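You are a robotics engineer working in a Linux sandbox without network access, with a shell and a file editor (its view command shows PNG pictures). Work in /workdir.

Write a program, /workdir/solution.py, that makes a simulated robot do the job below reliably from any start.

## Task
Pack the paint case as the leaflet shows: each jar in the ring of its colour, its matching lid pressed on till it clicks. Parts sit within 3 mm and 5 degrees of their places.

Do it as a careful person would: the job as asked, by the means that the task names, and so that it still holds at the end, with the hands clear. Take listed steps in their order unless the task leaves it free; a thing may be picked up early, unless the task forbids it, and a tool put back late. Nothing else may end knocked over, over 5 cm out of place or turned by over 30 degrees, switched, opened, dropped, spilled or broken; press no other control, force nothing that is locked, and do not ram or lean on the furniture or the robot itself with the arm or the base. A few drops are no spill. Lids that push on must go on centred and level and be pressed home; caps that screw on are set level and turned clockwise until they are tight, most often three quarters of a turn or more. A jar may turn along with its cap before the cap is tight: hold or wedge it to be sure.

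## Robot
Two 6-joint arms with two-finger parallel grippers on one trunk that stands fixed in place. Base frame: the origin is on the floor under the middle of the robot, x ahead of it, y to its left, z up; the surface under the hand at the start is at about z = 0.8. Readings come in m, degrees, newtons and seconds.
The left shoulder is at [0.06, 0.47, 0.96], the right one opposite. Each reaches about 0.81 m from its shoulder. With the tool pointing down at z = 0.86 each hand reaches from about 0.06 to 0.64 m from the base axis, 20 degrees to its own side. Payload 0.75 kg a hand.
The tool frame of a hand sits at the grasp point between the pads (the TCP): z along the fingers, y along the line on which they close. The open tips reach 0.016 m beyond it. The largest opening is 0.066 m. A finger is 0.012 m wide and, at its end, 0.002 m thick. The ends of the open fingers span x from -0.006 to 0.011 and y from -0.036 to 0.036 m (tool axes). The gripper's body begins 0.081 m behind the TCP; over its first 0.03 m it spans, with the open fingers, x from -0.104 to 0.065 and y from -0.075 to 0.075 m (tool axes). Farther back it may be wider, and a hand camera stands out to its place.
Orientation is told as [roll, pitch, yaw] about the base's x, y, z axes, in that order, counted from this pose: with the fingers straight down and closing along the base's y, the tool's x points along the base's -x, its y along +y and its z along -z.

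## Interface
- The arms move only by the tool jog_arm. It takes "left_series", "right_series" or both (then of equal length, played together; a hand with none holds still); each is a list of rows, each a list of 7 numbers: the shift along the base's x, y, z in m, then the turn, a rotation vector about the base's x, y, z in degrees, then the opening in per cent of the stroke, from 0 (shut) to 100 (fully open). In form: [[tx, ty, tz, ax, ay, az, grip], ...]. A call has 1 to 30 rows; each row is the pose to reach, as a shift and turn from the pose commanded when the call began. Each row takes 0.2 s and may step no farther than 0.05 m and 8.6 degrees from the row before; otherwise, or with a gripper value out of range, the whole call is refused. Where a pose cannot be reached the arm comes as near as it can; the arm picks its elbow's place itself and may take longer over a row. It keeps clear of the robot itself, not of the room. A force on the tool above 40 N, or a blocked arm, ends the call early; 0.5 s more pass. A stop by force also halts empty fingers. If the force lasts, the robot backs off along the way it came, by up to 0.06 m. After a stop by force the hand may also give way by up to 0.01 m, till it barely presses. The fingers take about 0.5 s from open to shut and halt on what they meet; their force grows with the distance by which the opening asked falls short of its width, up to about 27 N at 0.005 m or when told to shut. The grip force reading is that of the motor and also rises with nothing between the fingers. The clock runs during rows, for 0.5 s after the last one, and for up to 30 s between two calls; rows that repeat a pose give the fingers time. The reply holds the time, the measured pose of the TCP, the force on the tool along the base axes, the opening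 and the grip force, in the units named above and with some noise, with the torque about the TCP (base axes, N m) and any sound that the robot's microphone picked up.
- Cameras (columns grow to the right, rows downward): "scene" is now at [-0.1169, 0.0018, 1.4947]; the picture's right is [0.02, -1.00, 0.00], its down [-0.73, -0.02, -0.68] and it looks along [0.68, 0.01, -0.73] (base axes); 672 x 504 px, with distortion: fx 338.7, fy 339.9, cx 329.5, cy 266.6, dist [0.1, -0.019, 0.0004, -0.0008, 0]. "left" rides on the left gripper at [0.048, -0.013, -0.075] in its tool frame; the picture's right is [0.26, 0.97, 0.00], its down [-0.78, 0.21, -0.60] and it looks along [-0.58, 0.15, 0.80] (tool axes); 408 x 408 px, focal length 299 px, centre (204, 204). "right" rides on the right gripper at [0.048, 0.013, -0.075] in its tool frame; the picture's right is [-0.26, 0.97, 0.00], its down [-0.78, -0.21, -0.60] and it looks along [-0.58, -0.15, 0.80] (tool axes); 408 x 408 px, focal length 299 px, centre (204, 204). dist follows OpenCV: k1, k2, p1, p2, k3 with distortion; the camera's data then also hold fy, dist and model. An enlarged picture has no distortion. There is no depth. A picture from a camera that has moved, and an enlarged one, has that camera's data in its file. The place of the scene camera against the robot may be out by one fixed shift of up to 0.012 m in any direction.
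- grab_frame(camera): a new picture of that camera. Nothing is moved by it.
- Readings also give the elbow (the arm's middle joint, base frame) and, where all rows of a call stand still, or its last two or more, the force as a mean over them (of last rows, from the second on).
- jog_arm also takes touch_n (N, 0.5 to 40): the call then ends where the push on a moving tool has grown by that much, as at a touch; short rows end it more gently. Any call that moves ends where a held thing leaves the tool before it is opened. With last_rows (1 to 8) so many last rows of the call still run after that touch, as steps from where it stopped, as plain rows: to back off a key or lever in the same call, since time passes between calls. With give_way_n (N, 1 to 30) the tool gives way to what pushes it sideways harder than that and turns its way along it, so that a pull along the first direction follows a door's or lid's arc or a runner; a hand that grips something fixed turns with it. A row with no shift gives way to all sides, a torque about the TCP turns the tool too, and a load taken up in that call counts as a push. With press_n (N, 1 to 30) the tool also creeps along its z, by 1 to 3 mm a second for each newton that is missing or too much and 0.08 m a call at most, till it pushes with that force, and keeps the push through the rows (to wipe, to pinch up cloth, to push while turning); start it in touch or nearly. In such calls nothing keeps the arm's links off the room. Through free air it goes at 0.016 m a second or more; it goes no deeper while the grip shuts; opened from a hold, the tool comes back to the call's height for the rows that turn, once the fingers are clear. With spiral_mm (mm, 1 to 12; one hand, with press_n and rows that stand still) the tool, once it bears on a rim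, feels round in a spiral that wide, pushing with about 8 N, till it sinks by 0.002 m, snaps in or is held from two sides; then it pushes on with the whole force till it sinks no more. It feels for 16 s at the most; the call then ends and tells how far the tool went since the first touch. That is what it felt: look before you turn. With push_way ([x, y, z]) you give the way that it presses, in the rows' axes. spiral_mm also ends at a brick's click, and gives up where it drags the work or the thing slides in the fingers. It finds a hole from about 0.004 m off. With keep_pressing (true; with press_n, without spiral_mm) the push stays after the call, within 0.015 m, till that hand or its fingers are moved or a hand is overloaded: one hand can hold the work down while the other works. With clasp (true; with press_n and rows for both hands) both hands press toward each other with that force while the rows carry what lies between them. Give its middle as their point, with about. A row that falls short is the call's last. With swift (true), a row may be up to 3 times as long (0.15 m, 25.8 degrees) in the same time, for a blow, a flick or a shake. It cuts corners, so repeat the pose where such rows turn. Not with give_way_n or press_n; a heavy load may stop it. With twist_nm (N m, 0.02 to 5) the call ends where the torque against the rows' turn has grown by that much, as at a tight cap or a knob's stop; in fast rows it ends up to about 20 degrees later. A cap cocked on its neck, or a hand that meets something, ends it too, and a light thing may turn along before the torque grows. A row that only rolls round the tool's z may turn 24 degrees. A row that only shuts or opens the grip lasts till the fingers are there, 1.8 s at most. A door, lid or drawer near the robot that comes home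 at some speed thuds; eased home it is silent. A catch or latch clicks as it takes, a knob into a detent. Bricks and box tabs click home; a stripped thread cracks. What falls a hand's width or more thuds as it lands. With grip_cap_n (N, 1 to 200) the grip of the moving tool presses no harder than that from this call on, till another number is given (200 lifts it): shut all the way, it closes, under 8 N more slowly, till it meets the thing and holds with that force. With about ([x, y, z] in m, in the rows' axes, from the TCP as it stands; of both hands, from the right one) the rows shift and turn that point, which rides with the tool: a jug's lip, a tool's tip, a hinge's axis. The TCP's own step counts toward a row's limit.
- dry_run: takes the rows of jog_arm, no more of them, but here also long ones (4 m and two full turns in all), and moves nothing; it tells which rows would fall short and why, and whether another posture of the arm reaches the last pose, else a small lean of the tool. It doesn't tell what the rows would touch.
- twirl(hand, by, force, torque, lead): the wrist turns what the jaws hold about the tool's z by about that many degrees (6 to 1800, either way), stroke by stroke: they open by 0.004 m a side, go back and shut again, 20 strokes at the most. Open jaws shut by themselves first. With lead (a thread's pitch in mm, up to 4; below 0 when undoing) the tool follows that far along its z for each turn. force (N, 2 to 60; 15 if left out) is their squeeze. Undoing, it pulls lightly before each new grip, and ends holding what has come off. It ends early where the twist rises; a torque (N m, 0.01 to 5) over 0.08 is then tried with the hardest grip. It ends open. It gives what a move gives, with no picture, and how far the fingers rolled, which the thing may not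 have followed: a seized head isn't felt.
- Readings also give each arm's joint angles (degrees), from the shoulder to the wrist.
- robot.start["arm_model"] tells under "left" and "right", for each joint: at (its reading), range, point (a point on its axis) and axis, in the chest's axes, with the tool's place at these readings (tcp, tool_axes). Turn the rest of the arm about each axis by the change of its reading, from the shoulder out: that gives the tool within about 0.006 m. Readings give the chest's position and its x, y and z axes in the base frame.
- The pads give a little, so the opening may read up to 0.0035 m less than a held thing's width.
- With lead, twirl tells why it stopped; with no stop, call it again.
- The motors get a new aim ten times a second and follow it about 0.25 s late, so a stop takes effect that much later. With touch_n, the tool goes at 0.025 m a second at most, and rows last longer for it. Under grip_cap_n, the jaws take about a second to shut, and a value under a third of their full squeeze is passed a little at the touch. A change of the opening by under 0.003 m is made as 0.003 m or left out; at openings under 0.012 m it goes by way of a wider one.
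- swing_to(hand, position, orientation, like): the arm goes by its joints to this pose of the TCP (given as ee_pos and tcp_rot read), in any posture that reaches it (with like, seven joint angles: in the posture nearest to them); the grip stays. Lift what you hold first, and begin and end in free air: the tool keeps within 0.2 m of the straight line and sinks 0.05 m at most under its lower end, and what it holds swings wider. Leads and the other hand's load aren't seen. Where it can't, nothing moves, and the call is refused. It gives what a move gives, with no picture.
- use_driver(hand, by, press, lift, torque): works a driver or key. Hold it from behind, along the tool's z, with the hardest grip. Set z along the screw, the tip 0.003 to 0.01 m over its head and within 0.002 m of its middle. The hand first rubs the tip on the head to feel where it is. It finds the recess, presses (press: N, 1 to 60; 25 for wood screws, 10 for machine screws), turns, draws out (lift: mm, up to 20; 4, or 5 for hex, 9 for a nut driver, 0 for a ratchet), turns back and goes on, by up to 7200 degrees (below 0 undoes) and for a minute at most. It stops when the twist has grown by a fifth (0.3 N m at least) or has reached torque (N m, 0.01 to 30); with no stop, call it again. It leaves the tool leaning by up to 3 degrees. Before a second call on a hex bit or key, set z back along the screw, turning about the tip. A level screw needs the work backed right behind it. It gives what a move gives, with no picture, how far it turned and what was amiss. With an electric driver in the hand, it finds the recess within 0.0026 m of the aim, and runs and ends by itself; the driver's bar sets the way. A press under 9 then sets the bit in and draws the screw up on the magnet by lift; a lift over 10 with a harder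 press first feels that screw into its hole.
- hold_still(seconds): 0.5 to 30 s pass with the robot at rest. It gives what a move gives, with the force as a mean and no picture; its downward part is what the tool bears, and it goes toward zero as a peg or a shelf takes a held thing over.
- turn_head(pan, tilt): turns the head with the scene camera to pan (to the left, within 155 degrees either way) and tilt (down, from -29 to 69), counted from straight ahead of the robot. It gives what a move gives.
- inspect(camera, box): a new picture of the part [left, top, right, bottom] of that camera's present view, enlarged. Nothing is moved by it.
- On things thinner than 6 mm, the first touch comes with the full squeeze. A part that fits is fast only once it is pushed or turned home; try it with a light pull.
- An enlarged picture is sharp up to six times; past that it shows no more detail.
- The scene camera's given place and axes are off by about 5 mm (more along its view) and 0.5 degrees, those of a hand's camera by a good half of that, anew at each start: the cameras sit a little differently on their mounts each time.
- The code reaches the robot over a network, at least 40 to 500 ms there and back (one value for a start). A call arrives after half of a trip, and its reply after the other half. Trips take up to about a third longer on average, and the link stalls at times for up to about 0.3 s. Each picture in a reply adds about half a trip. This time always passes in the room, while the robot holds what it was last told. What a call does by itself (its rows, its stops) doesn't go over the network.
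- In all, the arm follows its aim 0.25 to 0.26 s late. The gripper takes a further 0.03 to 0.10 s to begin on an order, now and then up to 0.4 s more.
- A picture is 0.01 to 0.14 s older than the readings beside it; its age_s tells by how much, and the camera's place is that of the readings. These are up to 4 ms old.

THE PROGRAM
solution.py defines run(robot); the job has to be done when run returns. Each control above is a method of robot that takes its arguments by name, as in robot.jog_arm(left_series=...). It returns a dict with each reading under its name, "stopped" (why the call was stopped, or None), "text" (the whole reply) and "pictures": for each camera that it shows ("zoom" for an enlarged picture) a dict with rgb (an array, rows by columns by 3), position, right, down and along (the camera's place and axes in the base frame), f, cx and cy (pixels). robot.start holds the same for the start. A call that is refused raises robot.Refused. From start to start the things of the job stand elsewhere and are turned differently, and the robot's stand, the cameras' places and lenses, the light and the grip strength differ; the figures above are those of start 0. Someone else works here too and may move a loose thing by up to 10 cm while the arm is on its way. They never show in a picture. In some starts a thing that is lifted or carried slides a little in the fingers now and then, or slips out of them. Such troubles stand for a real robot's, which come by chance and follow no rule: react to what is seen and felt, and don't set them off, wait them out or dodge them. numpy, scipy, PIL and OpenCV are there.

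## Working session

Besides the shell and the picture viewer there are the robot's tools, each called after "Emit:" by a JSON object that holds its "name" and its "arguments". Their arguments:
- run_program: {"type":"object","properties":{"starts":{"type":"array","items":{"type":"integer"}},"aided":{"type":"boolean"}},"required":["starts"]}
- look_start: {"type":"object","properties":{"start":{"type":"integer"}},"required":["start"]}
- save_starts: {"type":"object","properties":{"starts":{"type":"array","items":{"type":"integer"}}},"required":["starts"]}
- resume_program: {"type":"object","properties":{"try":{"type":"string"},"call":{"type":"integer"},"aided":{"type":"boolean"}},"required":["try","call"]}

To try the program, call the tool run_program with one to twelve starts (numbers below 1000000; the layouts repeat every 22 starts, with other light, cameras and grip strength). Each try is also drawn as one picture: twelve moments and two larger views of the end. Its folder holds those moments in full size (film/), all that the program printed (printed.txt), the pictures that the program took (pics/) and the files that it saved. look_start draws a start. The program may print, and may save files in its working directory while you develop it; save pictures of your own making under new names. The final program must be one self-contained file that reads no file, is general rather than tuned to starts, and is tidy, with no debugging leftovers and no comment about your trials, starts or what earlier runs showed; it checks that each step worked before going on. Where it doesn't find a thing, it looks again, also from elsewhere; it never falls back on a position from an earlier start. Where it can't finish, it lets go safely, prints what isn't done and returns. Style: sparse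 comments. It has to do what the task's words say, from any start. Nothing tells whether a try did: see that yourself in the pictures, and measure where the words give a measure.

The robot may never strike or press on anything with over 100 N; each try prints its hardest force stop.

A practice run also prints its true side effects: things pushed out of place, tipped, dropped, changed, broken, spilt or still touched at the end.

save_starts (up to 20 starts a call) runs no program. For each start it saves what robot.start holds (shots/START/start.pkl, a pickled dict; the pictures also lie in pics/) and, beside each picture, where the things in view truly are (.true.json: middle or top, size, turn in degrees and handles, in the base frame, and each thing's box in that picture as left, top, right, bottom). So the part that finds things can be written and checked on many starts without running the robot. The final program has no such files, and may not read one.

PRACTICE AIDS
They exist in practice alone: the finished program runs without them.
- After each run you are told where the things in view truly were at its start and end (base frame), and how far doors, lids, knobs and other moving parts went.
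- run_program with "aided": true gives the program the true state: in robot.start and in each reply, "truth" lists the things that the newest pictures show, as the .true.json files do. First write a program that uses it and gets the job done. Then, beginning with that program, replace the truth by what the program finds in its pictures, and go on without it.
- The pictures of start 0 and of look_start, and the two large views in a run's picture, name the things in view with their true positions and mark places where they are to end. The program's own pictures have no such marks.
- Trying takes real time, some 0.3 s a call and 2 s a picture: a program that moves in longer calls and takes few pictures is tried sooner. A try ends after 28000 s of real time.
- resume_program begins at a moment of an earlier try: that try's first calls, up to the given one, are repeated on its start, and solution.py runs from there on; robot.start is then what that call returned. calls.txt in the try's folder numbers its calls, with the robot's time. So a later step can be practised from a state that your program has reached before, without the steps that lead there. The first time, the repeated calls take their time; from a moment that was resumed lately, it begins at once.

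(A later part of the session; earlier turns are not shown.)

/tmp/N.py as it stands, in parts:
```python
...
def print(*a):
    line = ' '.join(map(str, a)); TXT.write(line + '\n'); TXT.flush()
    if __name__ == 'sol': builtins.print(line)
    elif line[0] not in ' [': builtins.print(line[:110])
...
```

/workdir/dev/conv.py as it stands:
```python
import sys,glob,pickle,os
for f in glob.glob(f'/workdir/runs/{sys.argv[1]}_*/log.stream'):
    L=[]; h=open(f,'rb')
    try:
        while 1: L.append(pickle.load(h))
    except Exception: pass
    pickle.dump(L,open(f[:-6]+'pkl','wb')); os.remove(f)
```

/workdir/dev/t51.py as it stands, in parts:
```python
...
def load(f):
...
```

View /tmp/m.jpg

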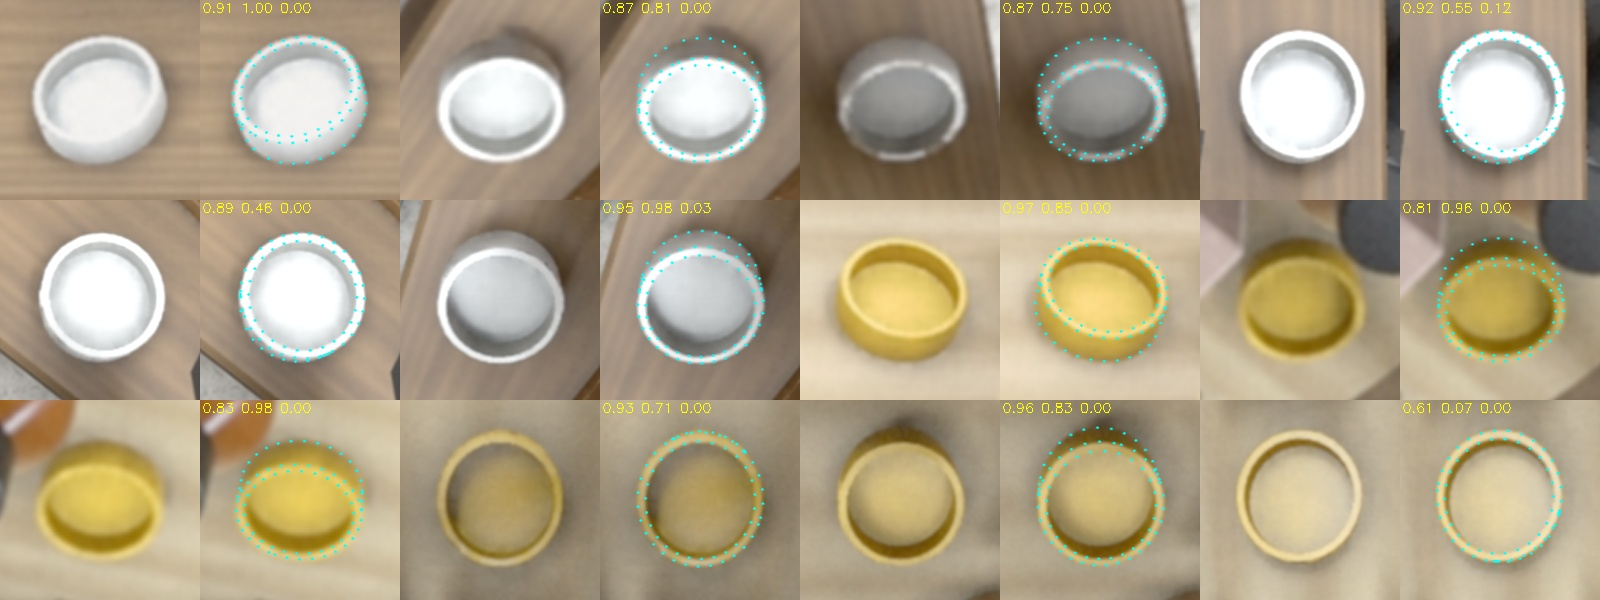

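Emit:
{"name": "run_program", "arguments": {"starts": [2029,2030,2031,2024,2027], "aided": true}}

```text
start 2029: the program ran to its end; ended at 797 s after 414 calls; force stops 0; side effects: none; picture: runs/044_start2029/film.png
truly, at the start (base frame, m): beech paint case middle [0.45, 0.058, 0.817], turned -96.0 degrees; white pigment jar middle [0.42, 0.434, 0.831], turned -90.0 degrees; yellow pigment jar middle [0.49, 0.362, 0.831], turned -90.0 degrees; red pigment jar middle [0.539, 0.546, 0.827], turned 118.0 degrees; green pigment jar middle [0.49, 0.29, 0.831], turned -90.0 degrees; blue pigment jar middle [0.441, 0.493, 0.831], turned 20.0 degrees; black pigment jar middle [0.521, 0.426, 0.831], turned 171.0 degrees; pale divider middle [0.436, -0.231, 0.828], turned -90.0 degrees; dark divider middle [0.486, -0.231, 0.828], turned -90.0 degrees; teal stone muller middle [0.502, -0.385, 0.844], turned 135.0 degrees; brown binder bottle middle [0.341, -0.165, 0.851], turned 175.0 degrees; white mixing cup middle [0.355, -0.386, 0.836], turned 107.0 degrees; pink brush soap middle [0.394, -0.238, 0.837], turned -179.0 degrees; white jar lid middle [0.321, 0.543, 0.811], turned 171.0 degrees; yellow jar lid middle [0.331, 0.369, 0.814], turned -156.0 degrees; red jar lid middle [0.42, 0.29, 0.814], turned -90.0 degrees
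truly, at the end (base frame, m): beech paint case middle [0.45, 0.058, 0.817], turned -96.0 degrees; white pigment jar middle [0.42, 0.434, 0.831], turned -90.0 degrees; yellow pigment jar middle [0.49, 0.362, 0.831], turned -90.0 degrees; red pigment jar middle [0.539, 0.546, 0.827], turned 118.0 degrees; green pigment jar middle [0.306, -0.008, 0.823], turned -66.0 degrees; blue pigment jar middle [0.441, 0.493, 0.831], turned 20.0 degrees; black pigment jar middle [0.521, 0.426, 0.831], turned 171.0 degrees; pale divider middle [0.436, -0.231, 0.828], turned -90.0 degrees; dark divider middle [0.486, -0.231, 0.828], turned -90.0 degrees; teal stone muller middle [0.502, -0.385, 0.844], turned 135.0 degrees; brown binder bottle middle [0.341, -0.165, 0.851], turned 175.0 degrees; white mixing cup middle [0.428, 0.301, 0.836], turned -163.0 degrees; pink brush soap middle [0.394, -0.238, 0.837], turned -179.0 degrees; white jar lid middle [0.321, 0.543, 0.811], turned 171.0 degrees; yellow jar lid middle [0.436, -0.361, 0.814], turned 90.0 degrees; red jar lid middle [0.314, 0.071, 0.806], turned 165.0 degrees
FLIPPED yellow lid 180 179 85
FLIPPED green lid None 179 156
FLIPPED red lid 180 179 229
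FLIPPED green jar 180 178 316
FLIPPED cup 180 180 398
The case is packed.
END calls 414 t=816 clock=797 262936

start 2030: the program ran to its end; ended at 616 s after 340 calls; force stops 1, the hardest at 40 N; side effects: none; picture: runs/044_start2030/film.png
truly, at the start (base frame, m): beech paint case middle [0.38, 0.01, 0.817], turned -90.0 degrees; white pigment jar middle [0.37, 0.384, 0.831], turned -90.0 degrees; yellow pigment jar middle [0.44, 0.312, 0.831], turned -90.0 degrees; red pigment jar middle [0.463, 0.51, 0.827], turned -144.0 degrees; green pigment jar middle [0.49, 0.424, 0.827], turned -78.0 degrees; blue pigment jar middle [0.342, 0.461, 0.831], turned -49.0 degrees; black pigment jar middle [0.43, 0.41, 0.831], turned -5.0 degrees; pale divider middle [0.4, -0.275, 0.828], turned -90.0 degrees; dark divider middle [0.45, -0.275, 0.828], turned -90.0 degrees; teal stone muller middle [0.438, -0.403, 0.844], turned 67.0 degrees; brown binder bottle middle [0.33, -0.198, 0.851], turned 144.0 degrees; white mixing cup middle [0.3, -0.432, 0.836], turned -67.0 degrees; pink brush soap middle [0.307, -0.299, 0.837], turned 11.0 degrees; white jar lid middle [0.264, 0.452, 0.813], turned 54.0 degrees; yellow jar lid middle [0.293, 0.323, 0.814], turned 106.0 degrees; red jar lid middle [0.311, 0.217, 0.814], turned 81.0 degrees
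truly, at the end (base frame, m): beech paint case middle [0.38, 0.01, 0.817], turned -90.0 degrees; white pigment jar middle [0.37, 0.384, 0.831], turned -90.0 degrees; yellow pigment jar middle [0.44, 0.312, 0.831], turned -90.0 degrees; red pigment jar middle [0.463, 0.51, 0.827], turned -144.0 degrees; green pigment jar middle [0.49, 0.424, 0.827], turned -78.0 degrees; blue pigment jar middle [0.342, 0.461, 0.831], turned -49.0 degrees; black pigment jar middle [0.43, 0.41, 0.831], turned -5.0 degrees; pale divider middle [0.399, -0.275, 0.828], turned -90.0 degrees; dark divider middle [0.449, -0.275, 0.828], turned -90.0 degrees; teal stone muller middle [0.437, -0.403, 0.844], turned 68.0 degrees; brown binder bottle middle [0.329, -0.198, 0.851], turned 143.0 degrees; white mixing cup middle [0.363, 0.309, 0.836], turned 37.0 degrees; pink brush soap middle [0.306, -0.299, 0.837], turned 11.0 degrees; white jar lid middle [0.264, 0.452, 0.813], turned 54.0 degrees; yellow jar lid middle [0.375, -0.389, 0.814], turned -156.0 degrees; red jar lid middle [0.311, 0.217, 0.814], turned 81.0 degrees
the yellow lid has to be taken in another way
FLIPPED yellow lid 180 180 111
the right camera does not show the green lid
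the right arm was stopped: stopped in row 6 (right hand): the force on the tool passed its limit at 40 N (the 
the right camera does not show the green lid
the green lid has to be taken in another way
FLIPPED green lid None 180 241
FLIPPED cup 180 180 326
The case is packed.
END calls 340 t=693 clock=616 274448

start 2031: the program ran to its end; ended at 490 s after 264 calls; force stops 0; side effects: none; picture: runs/044_start2031/film.png
truly, at the start (base frame, m): beech paint case middle [0.409, 0.054, 0.817], turned -82.0 degrees; white pigment jar middle [0.37, 0.434, 0.831], turned -90.0 degrees; yellow pigment jar middle [0.471, 0.354, 0.831], turned 161.0 degrees; red pigment jar middle [0.431, 0.522, 0.831], turned -128.0 degrees; green pigment jar middle [0.513, 0.277, 0.818], turned 94.0 degrees; blue pigment jar middle [0.337, 0.526, 0.831], turned -68.0 degrees; black pigment jar middle [0.466, 0.414, 0.831], turned 8.0 degrees; pale divider middle [0.4, -0.225, 0.828], turned -90.0 degrees; dark divider middle [0.45, -0.225, 0.828], turned -90.0 degrees; teal stone muller middle [0.388, -0.4, 0.841], turned -124.0 degrees; brown binder bottle middle [0.351, -0.176, 0.851], turned -1.0 degrees; white mixing cup middle [0.282, -0.355, 0.836], turned -109.0 degrees; pink brush soap middle [0.288, -0.249, 0.837], turned 142.0 degrees; white jar lid middle [0.267, 0.538, 0.812], turned 76.0 degrees; yellow jar lid middle [0.3, 0.362, 0.814], turned -90.0 degrees; red jar lid middle [0.37, 0.29, 0.814], turned -90.0 degrees
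truly, at the end (base frame, m): beech paint case middle [0.409, 0.054, 0.817], turned -82.0 degrees; white pigment jar middle [0.37, 0.434, 0.831], turned -90.0 degrees; yellow pigment jar middle [0.471, 0.354, 0.831], turned 161.0 degrees; red pigment jar middle [0.431, 0.522, 0.831], turned -128.0 degrees; green pigment jar middle [0.513, 0.277, 0.818], turned 94.0 degrees; blue pigment jar middle [0.337, 0.526, 0.831], turned -68.0 degrees; black pigment jar middle [0.466, 0.414, 0.831], turned 8.0 degrees; pale divider middle [0.4, -0.225, 0.828], turned -90.0 degrees; dark divider middle [0.45, -0.225, 0.828], turned -90.0 degrees; teal stone muller middle [0.388, -0.4, 0.841], turned -124.0 degrees; brown binder bottle middle [0.351, -0.176, 0.851], turned -1.0 degrees; white mixing cup middle [0.289, -0.063, 0.828], turned -72.0 degrees; pink brush soap middle [0.288, -0.249, 0.837], turned 142.0 degrees; white jar lid middle [0.267, 0.538, 0.812], turned 76.0 degrees; yellow jar lid middle [0.355, -0.318, 0.814], turned -6.0 degrees; red jar lid middle [0.37, 0.29, 0.814], turned -90.0 degrees
the yellow lid has to be taken in another way
FLIPPED yellow lid 180 179 98
FLIPPED blue lid None 179 165
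FLIPPED cup 180 178 251
The case is packed.
END calls 264 t=548 clock=490 282420

start 2024: the program ran to its end; ended at 686 s after 426 calls; force stops 0; side effects: none; picture: runs/044_start2024/film.png
truly, at the start (base frame, m): beech paint case middle [0.47, -0.001, 0.817], turned -96.0 degrees; white pigment jar middle [0.47, 0.384, 0.831], turned -90.0 degrees; yellow pigment jar middle [0.57, 0.323, 0.831], turned -31.0 degrees; red pigment jar middle [0.54, 0.456, 0.831], turned -90.0 degrees; green pigment jar middle [0.603, 0.256, 0.826], turned 166.0 degrees; blue pigment jar middle [0.481, 0.487, 0.831], turned 134.0 degrees; black pigment jar middle [0.526, 0.388, 0.831], turned 139.0 degrees; pale divider middle [0.5, -0.275, 0.828], turned -90.0 degrees; dark divider middle [0.55, -0.275, 0.828], turned -90.0 degrees; teal stone muller middle [0.522, -0.451, 0.841], turned 79.0 degrees; brown binder bottle middle [0.37, -0.243, 0.851], turned -89.0 degrees; white mixing cup middle [0.454, -0.394, 0.836], turned 92.0 degrees; pink brush soap middle [0.459, -0.274, 0.837], turned 171.0 degrees; white jar lid middle [0.395, 0.502, 0.812], turned 68.0 degrees; yellow jar lid middle [0.392, 0.363, 0.814], turned 127.0 degrees; red jar lid middle [0.47, 0.24, 0.814], turned -90.0 degrees
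truly, at the end (base frame, m): beech paint case middle [0.499, -0.006, 0.817], turned -97.0 degrees; white pigment jar middle [0.47, 0.384, 0.831], turned -90.0 degrees; yellow pigment jar middle [0.57, 0.323, 0.831], turned -31.0 degrees; red pigment jar middle [0.368, 0.17, 0.823], turned -85.0 degrees; green pigment jar middle [0.603, 0.256, 0.826], turned 166.0 degrees; blue pigment jar middle [0.481, 0.487, 0.831], turned 134.0 degrees; black pigment jar middle [0.526, 0.388, 0.831], turned 139.0 degrees; pale divider middle [0.5, -0.275, 0.828], turned -90.0 degrees; dark divider middle [0.55, -0.275, 0.828], turned -90.0 degrees; teal stone muller middle [0.522, -0.451, 0.841], turned 79.0 degrees; brown binder bottle middle [0.37, -0.243, 0.851], turned -89.0 degrees; white mixing cup middle [0.409, 0.427, 0.836], turned -68.0 degrees; pink brush soap middle [0.459, -0.274, 0.837], turned 171.0 degrees; white jar lid middle [0.395, 0.502, 0.812], turned 68.0 degrees; yellow jar lid middle [0.406, -0.335, 0.814], turned 157.0 degrees; red jar lid middle [0.47, 0.24, 0.814], turned -90.0 degrees
FLIPPED yellow lid 180 179 86
the blue lid has to be taken in another way
FLIPPED blue lid None 179 173
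FLIPPED black lid None 179 246
FLIPPED red jar 180 179 329
FLIPPED cup 180 180 412
The case is packed.
END calls 426 t=746 clock=686 278452

start 2027: the program ran to its end; ended at 914 s after 425 calls; force stops 0; side effects: none; picture: runs/044_start2027/film.png
truly, at the start (base frame, m): beech paint case middle [0.478, 0.053, 0.817], turned -88.0 degrees; white pigment jar middle [0.478, 0.424, 0.831], turned -141.0 degrees; yellow pigment jar middle [0.613, 0.362, 0.818], turned 93.0 degrees; red pigment jar middle [0.547, 0.54, 0.831], turned -70.0 degrees; green pigment jar middle [0.54, 0.29, 0.831], turned -90.0 degrees; blue pigment jar middle [0.473, 0.525, 0.831], turned -102.0 degrees; black pigment jar middle [0.613, 0.45, 0.818], turned -87.0 degrees; pale divider middle [0.494, -0.233, 0.828], turned -85.0 degrees; dark divider middle [0.544, -0.229, 0.828], turned -85.0 degrees; teal stone muller middle [0.526, -0.356, 0.844], turned -85.0 degrees; brown binder bottle middle [0.431, -0.158, 0.851], turned -37.0 degrees; white mixing cup middle [0.356, -0.365, 0.832], turned -43.0 degrees; pink brush soap middle [0.35, -0.271, 0.834], turned -83.0 degrees; white jar lid middle [0.384, 0.501, 0.814], turned 24.0 degrees; yellow jar lid middle [0.373, 0.373, 0.814], turned -93.0 degrees; red jar lid middle [0.441, 0.303, 0.814], turned -110.0 degrees
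truly, at the end (base frame, m): beech paint case middle [0.478, 0.053, 0.817], turned -88.0 degrees; white pigment jar middle [0.478, 0.424, 0.831], turned -141.0 degrees; yellow pigment jar middle [0.613, 0.362, 0.818], turned 93.0 degrees; red pigment jar middle [0.547, 0.54, 0.831], turned -70.0 degrees; green pigment jar middle [0.54, 0.29, 0.831], turned -90.0 degrees; blue pigment jar middle [0.569, -0.423, 0.823], turned 83.0 degrees; black pigment jar middle [0.613, 0.45, 0.818], turned -87.0 degrees; pale divider middle [0.495, -0.233, 0.828], turned -85.0 degrees; dark divider middle [0.544, -0.229, 0.828], turned -85.0 degrees; teal stone muller middle [0.526, -0.356, 0.844], turned -85.0 degrees; brown binder bottle middle [0.432, -0.158, 0.851], turned -37.0 degrees; white mixing cup middle [0.356, -0.365, 0.832], turned -43.0 degrees; pink brush soap middle [0.35, -0.271, 0.834], turned -83.0 degrees; white jar lid middle [0.446, -0.368, 0.814], turned -173.0 degrees; yellow jar lid middle [0.429, -0.247, 0.814], turned -36.0 degrees; red jar lid middle [0.445, -0.307, 0.814], turned 52.0 degrees
FLIPPED white lid 180 180 103
FLIPPED yellow lid 180 179 171
the red lid has to be taken in another way
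FLIPPED red lid 180 179 251
FLIPPED blue lid None 179 325
FLIPPED blue jar 180 179 411
The case is packed.
END calls 425 t=904 clock=914 267196
```

```bash
cd /workdir; python3 dev/conv.py 044; grep -v search runs/044_start2030/log.txt | cut -c1-230 | sed -n '1,32p'; echo; python3 - <<'E'
import pickle
L=pickle.load(open('/workdir/runs/044_start2024/log.pkl','rb')); last=None
for i,(n,k,r) in enumerate(L):
    for t in r.get('truth',[]):
        if 'case' in t['name'] and [round(x,3) for x in t['centre']]!=last: last=[round(x,3) for x in t['centre']]; print(i,n,last,r['left_ee_pos'] if 'left_ee_pos' in r else '',r.get('right_ee_pos'))
E
```

```text
[51] fetch yellow lid left cost 20.1 lean 0 pinch [0.  0.  6.5] tilt 4 stops 10 t=189 clock=118
[62] fetch yellow lid left cost 20.1 lean 8 pinch [0.  0.  6.5] tilt 7 stops 10 t=202 clock=128
the yellow lid has to be taken in another way
[74] fetch yellow lid left cost 20.3 lean 0 pinch [0.  0.  6.5] tilt 0 stops 10 t=215 clock=140
  [83] grasp yellow lid [ 0.08 -0.14 -1.2   0.03  0.04 -0.13] lean 0 z 0.8084
  [86] deliver yellow lid cost 1013.6 stop 3 w 36.1 [0.   0.   1.   0.27 0.17 0.8 ]
  [86] meeting yellow lid left at [0.46 0.05 1.03] up [0.   0.91 0.42] long [ 0.87  0.21 -0.45] giver z [ 0.02 -0.91 -0.42] taker z [-0.14  0.97  0.19] pinch [-0.   0.   3.6]
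  [99] deliver yellow lid cost 0.2 stop 0 w 36.1 
   [103] scene yellow lid share 0.03 paint 0.00 d [ 3.12 -1.39 -1.17] [0.1  0.24 0.01] mah 1.5 LOST [36.08 36.13 36.14  0.31  0.32  0.34  0.77  0.78  0.79]
  [108] sunk yellow lid [ 0.88 -0.13  5.61 -0.2   0.06  0.  ] true@108 [-0.94 10.9   7.64] tilt 180
FLIPPED yellow lid 180 180 111
[133] fetch green lid left cost 20.5 lean 0 pinch [0.  0.  6.5] tilt 0 stops 11 t=317 clock=238
[144] fetch green lid left cost 20.4 lean 0 pinch [0.  0.  6.5] tilt 2 stops 11 t=330 clock=248
   [150] left white jar share 0.37 paint 0.13 d [ 0.16 -0.17  0.06] [-0.13 -0.13 -0.08] mah 1.0 LOST [34.9  36.57 38.35  0.34  0.4   0.46  0.35  0.41  0.45]
  [153] grasp green lid [-0.26  0.87  0.42 -0.04 -0.03 -0.14] lean 0 z 0.8077
  [156] deliver green lid cost 1013.5 stop 3 w 37.1 [0.   0.   1.   0.27 0.17 0.8 ]
  [156] meeting green lid left at [0.46 0.05 1.03] up [0.   0.91 0.42] long [ 0.87  0.21 -0.45] giver z [ 0.01 -0.9  -0.43] taker z [-0.14  0.97  0.19] pinch [-0.   0.   3.6]
   [159] right green lid share 0.50 paint 0.27 d [-0.49 -0.71 -0.33] [ 0.1   0.16 -0.06] mah 0.4 LOST [ 90.88  94.7  104.2    0.53   0.57   0.61   0.17   0.18   0.19]
the right camera does not show the green lid
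  [162] deliver green lid cost 1014.0 stop 19 w 37.1 [0.   0.   1.   0.27 0.07 0.8 ]
  [162] meeting green lid left at [ 0.32 -0.05  1.03] up [-0.88  0.23  0.42] long [-0.43 -0.78 -0.45] giver z [ 0.87 -0.25 -0.43] taker z [-0.9   0.38  0.19] pinch [0.  0.  3.6]
   [167] right green lid share 0.49 paint 0.08 d [ 1.52  1.5  -1.28] [ 0.11  0.52 -0.11] mah 1.1 LOST [ 92.72  98.51 173.54   0.12   0.44   0.5    0.22   0.24   0.6 ]
the right arm was stopped: stopped in row 6 (right hand): the force on the tool passed its limit at 40 N (the readings are from after the stop); the commanded pose is now the measured one
  [169] deliver green lid cost 1014.0 stop 19 w 37.1 [0.   0.   1.   0.27 0.07 0.8 ]
  [169] meeting green lid left at [0.46 0.05 1.03] up [-0.23  0.88  0.42] long [0.89 0.02 0.45] giver z [ 0.25 -0.87 -0.42] taker z [-0.12  0.97  0.19] pinch [-0.   0.   3.6]
   [175] right green lid share 0.49 paint 0.27 d [ 0.31 -0.3   0.37] [-0.01 -0.2  -0.06] mah 0.9 LOST [ 90.57  96.21 121.31   0.39   0.52   0.58   0.18   0.22   0.27]
the right camera does not show the green lid
  [179] deliver green lid cost 1014.0 stop 19 w 37.1 [0.   0.   1.   0.27 0.07 0.8 ]
  [187] sunk green lid [-739.65  120.89   -5.94    0.21   -0.29    0.  ] 
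the green lid has to be taken in another way
[200] fetch green lid left cost 20.5 lean 0 pinch [0.  0.  6.5] tilt 0 stops 11 t=459 clock=364
  [209] grasp green lid [-0.03  0.68 -0.01 -0.06  0.1   0.12] lean 0 z 0.8078

0 start [0.47, -0.001, 0.817] [0.3133, 0.1644, 1.0874] [0.2769, -0.082, 1.0618]
254 jog_arm [0.499, -0.006, 0.817] [0.3603, 0.1128, 0.8753] [0.2994, -0.4905, 1.1367]
```

```bash
cd /workdir && ls && wc -l src/*.py && cat build.sh && ls /tmp/final_041.py /tmp/src_041 && ls runs | tail -20
```

```text
__pycache__
build.sh
dev
pics
runs
shots
solution.py
src
start0
   129 src/a_geom.py
   188 src/b_shapes.py
   158 src/c_models.py
   299 src/d_vision.py
    90 src/e_belief.py
   167 src/f_arm.py
    98 src/g_find.py
   179 src/h_plan.py
   369 src/i_cell.py
   643 src/j_job.py
  2320 total
#!/bin/bash
# ./build.sh            -> dev/lib.py only;  ./build.sh final -> clean solution.py;  ./build.sh a.py b.py -> solution.py with dev hooks
cd /workdir; cat src/[a-z]_*.py > dev/lib.py
if [ "$1" = final ]; then grep -v -E "^\s+(trace|trace_search|note)\(self, " dev/lib.py > solution.py; elif [ -n "$1" ]; then (cd dev; cat lib.py hook.py "$@") > solution.py; fi
/tmp/final_041.py

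/tmp/src_041:
a_geom.py
b_shapes.py
c_models.py
d_vision.py
e_belief.py
f_arm.py
g_find.py
h_plan.py
i_cell.py
j_job.py
041_start2027
041_start2028
041_start2029
041_start2030
041_start2031
041_start2032
042_start2029
042_start2030
042_start2031
043_start2024
043_start2025
043_start2027
043_start2029
043_start2030
043_start2031
044_start2024
044_start2027
044_start2029
044_start2030
044_start2031
```

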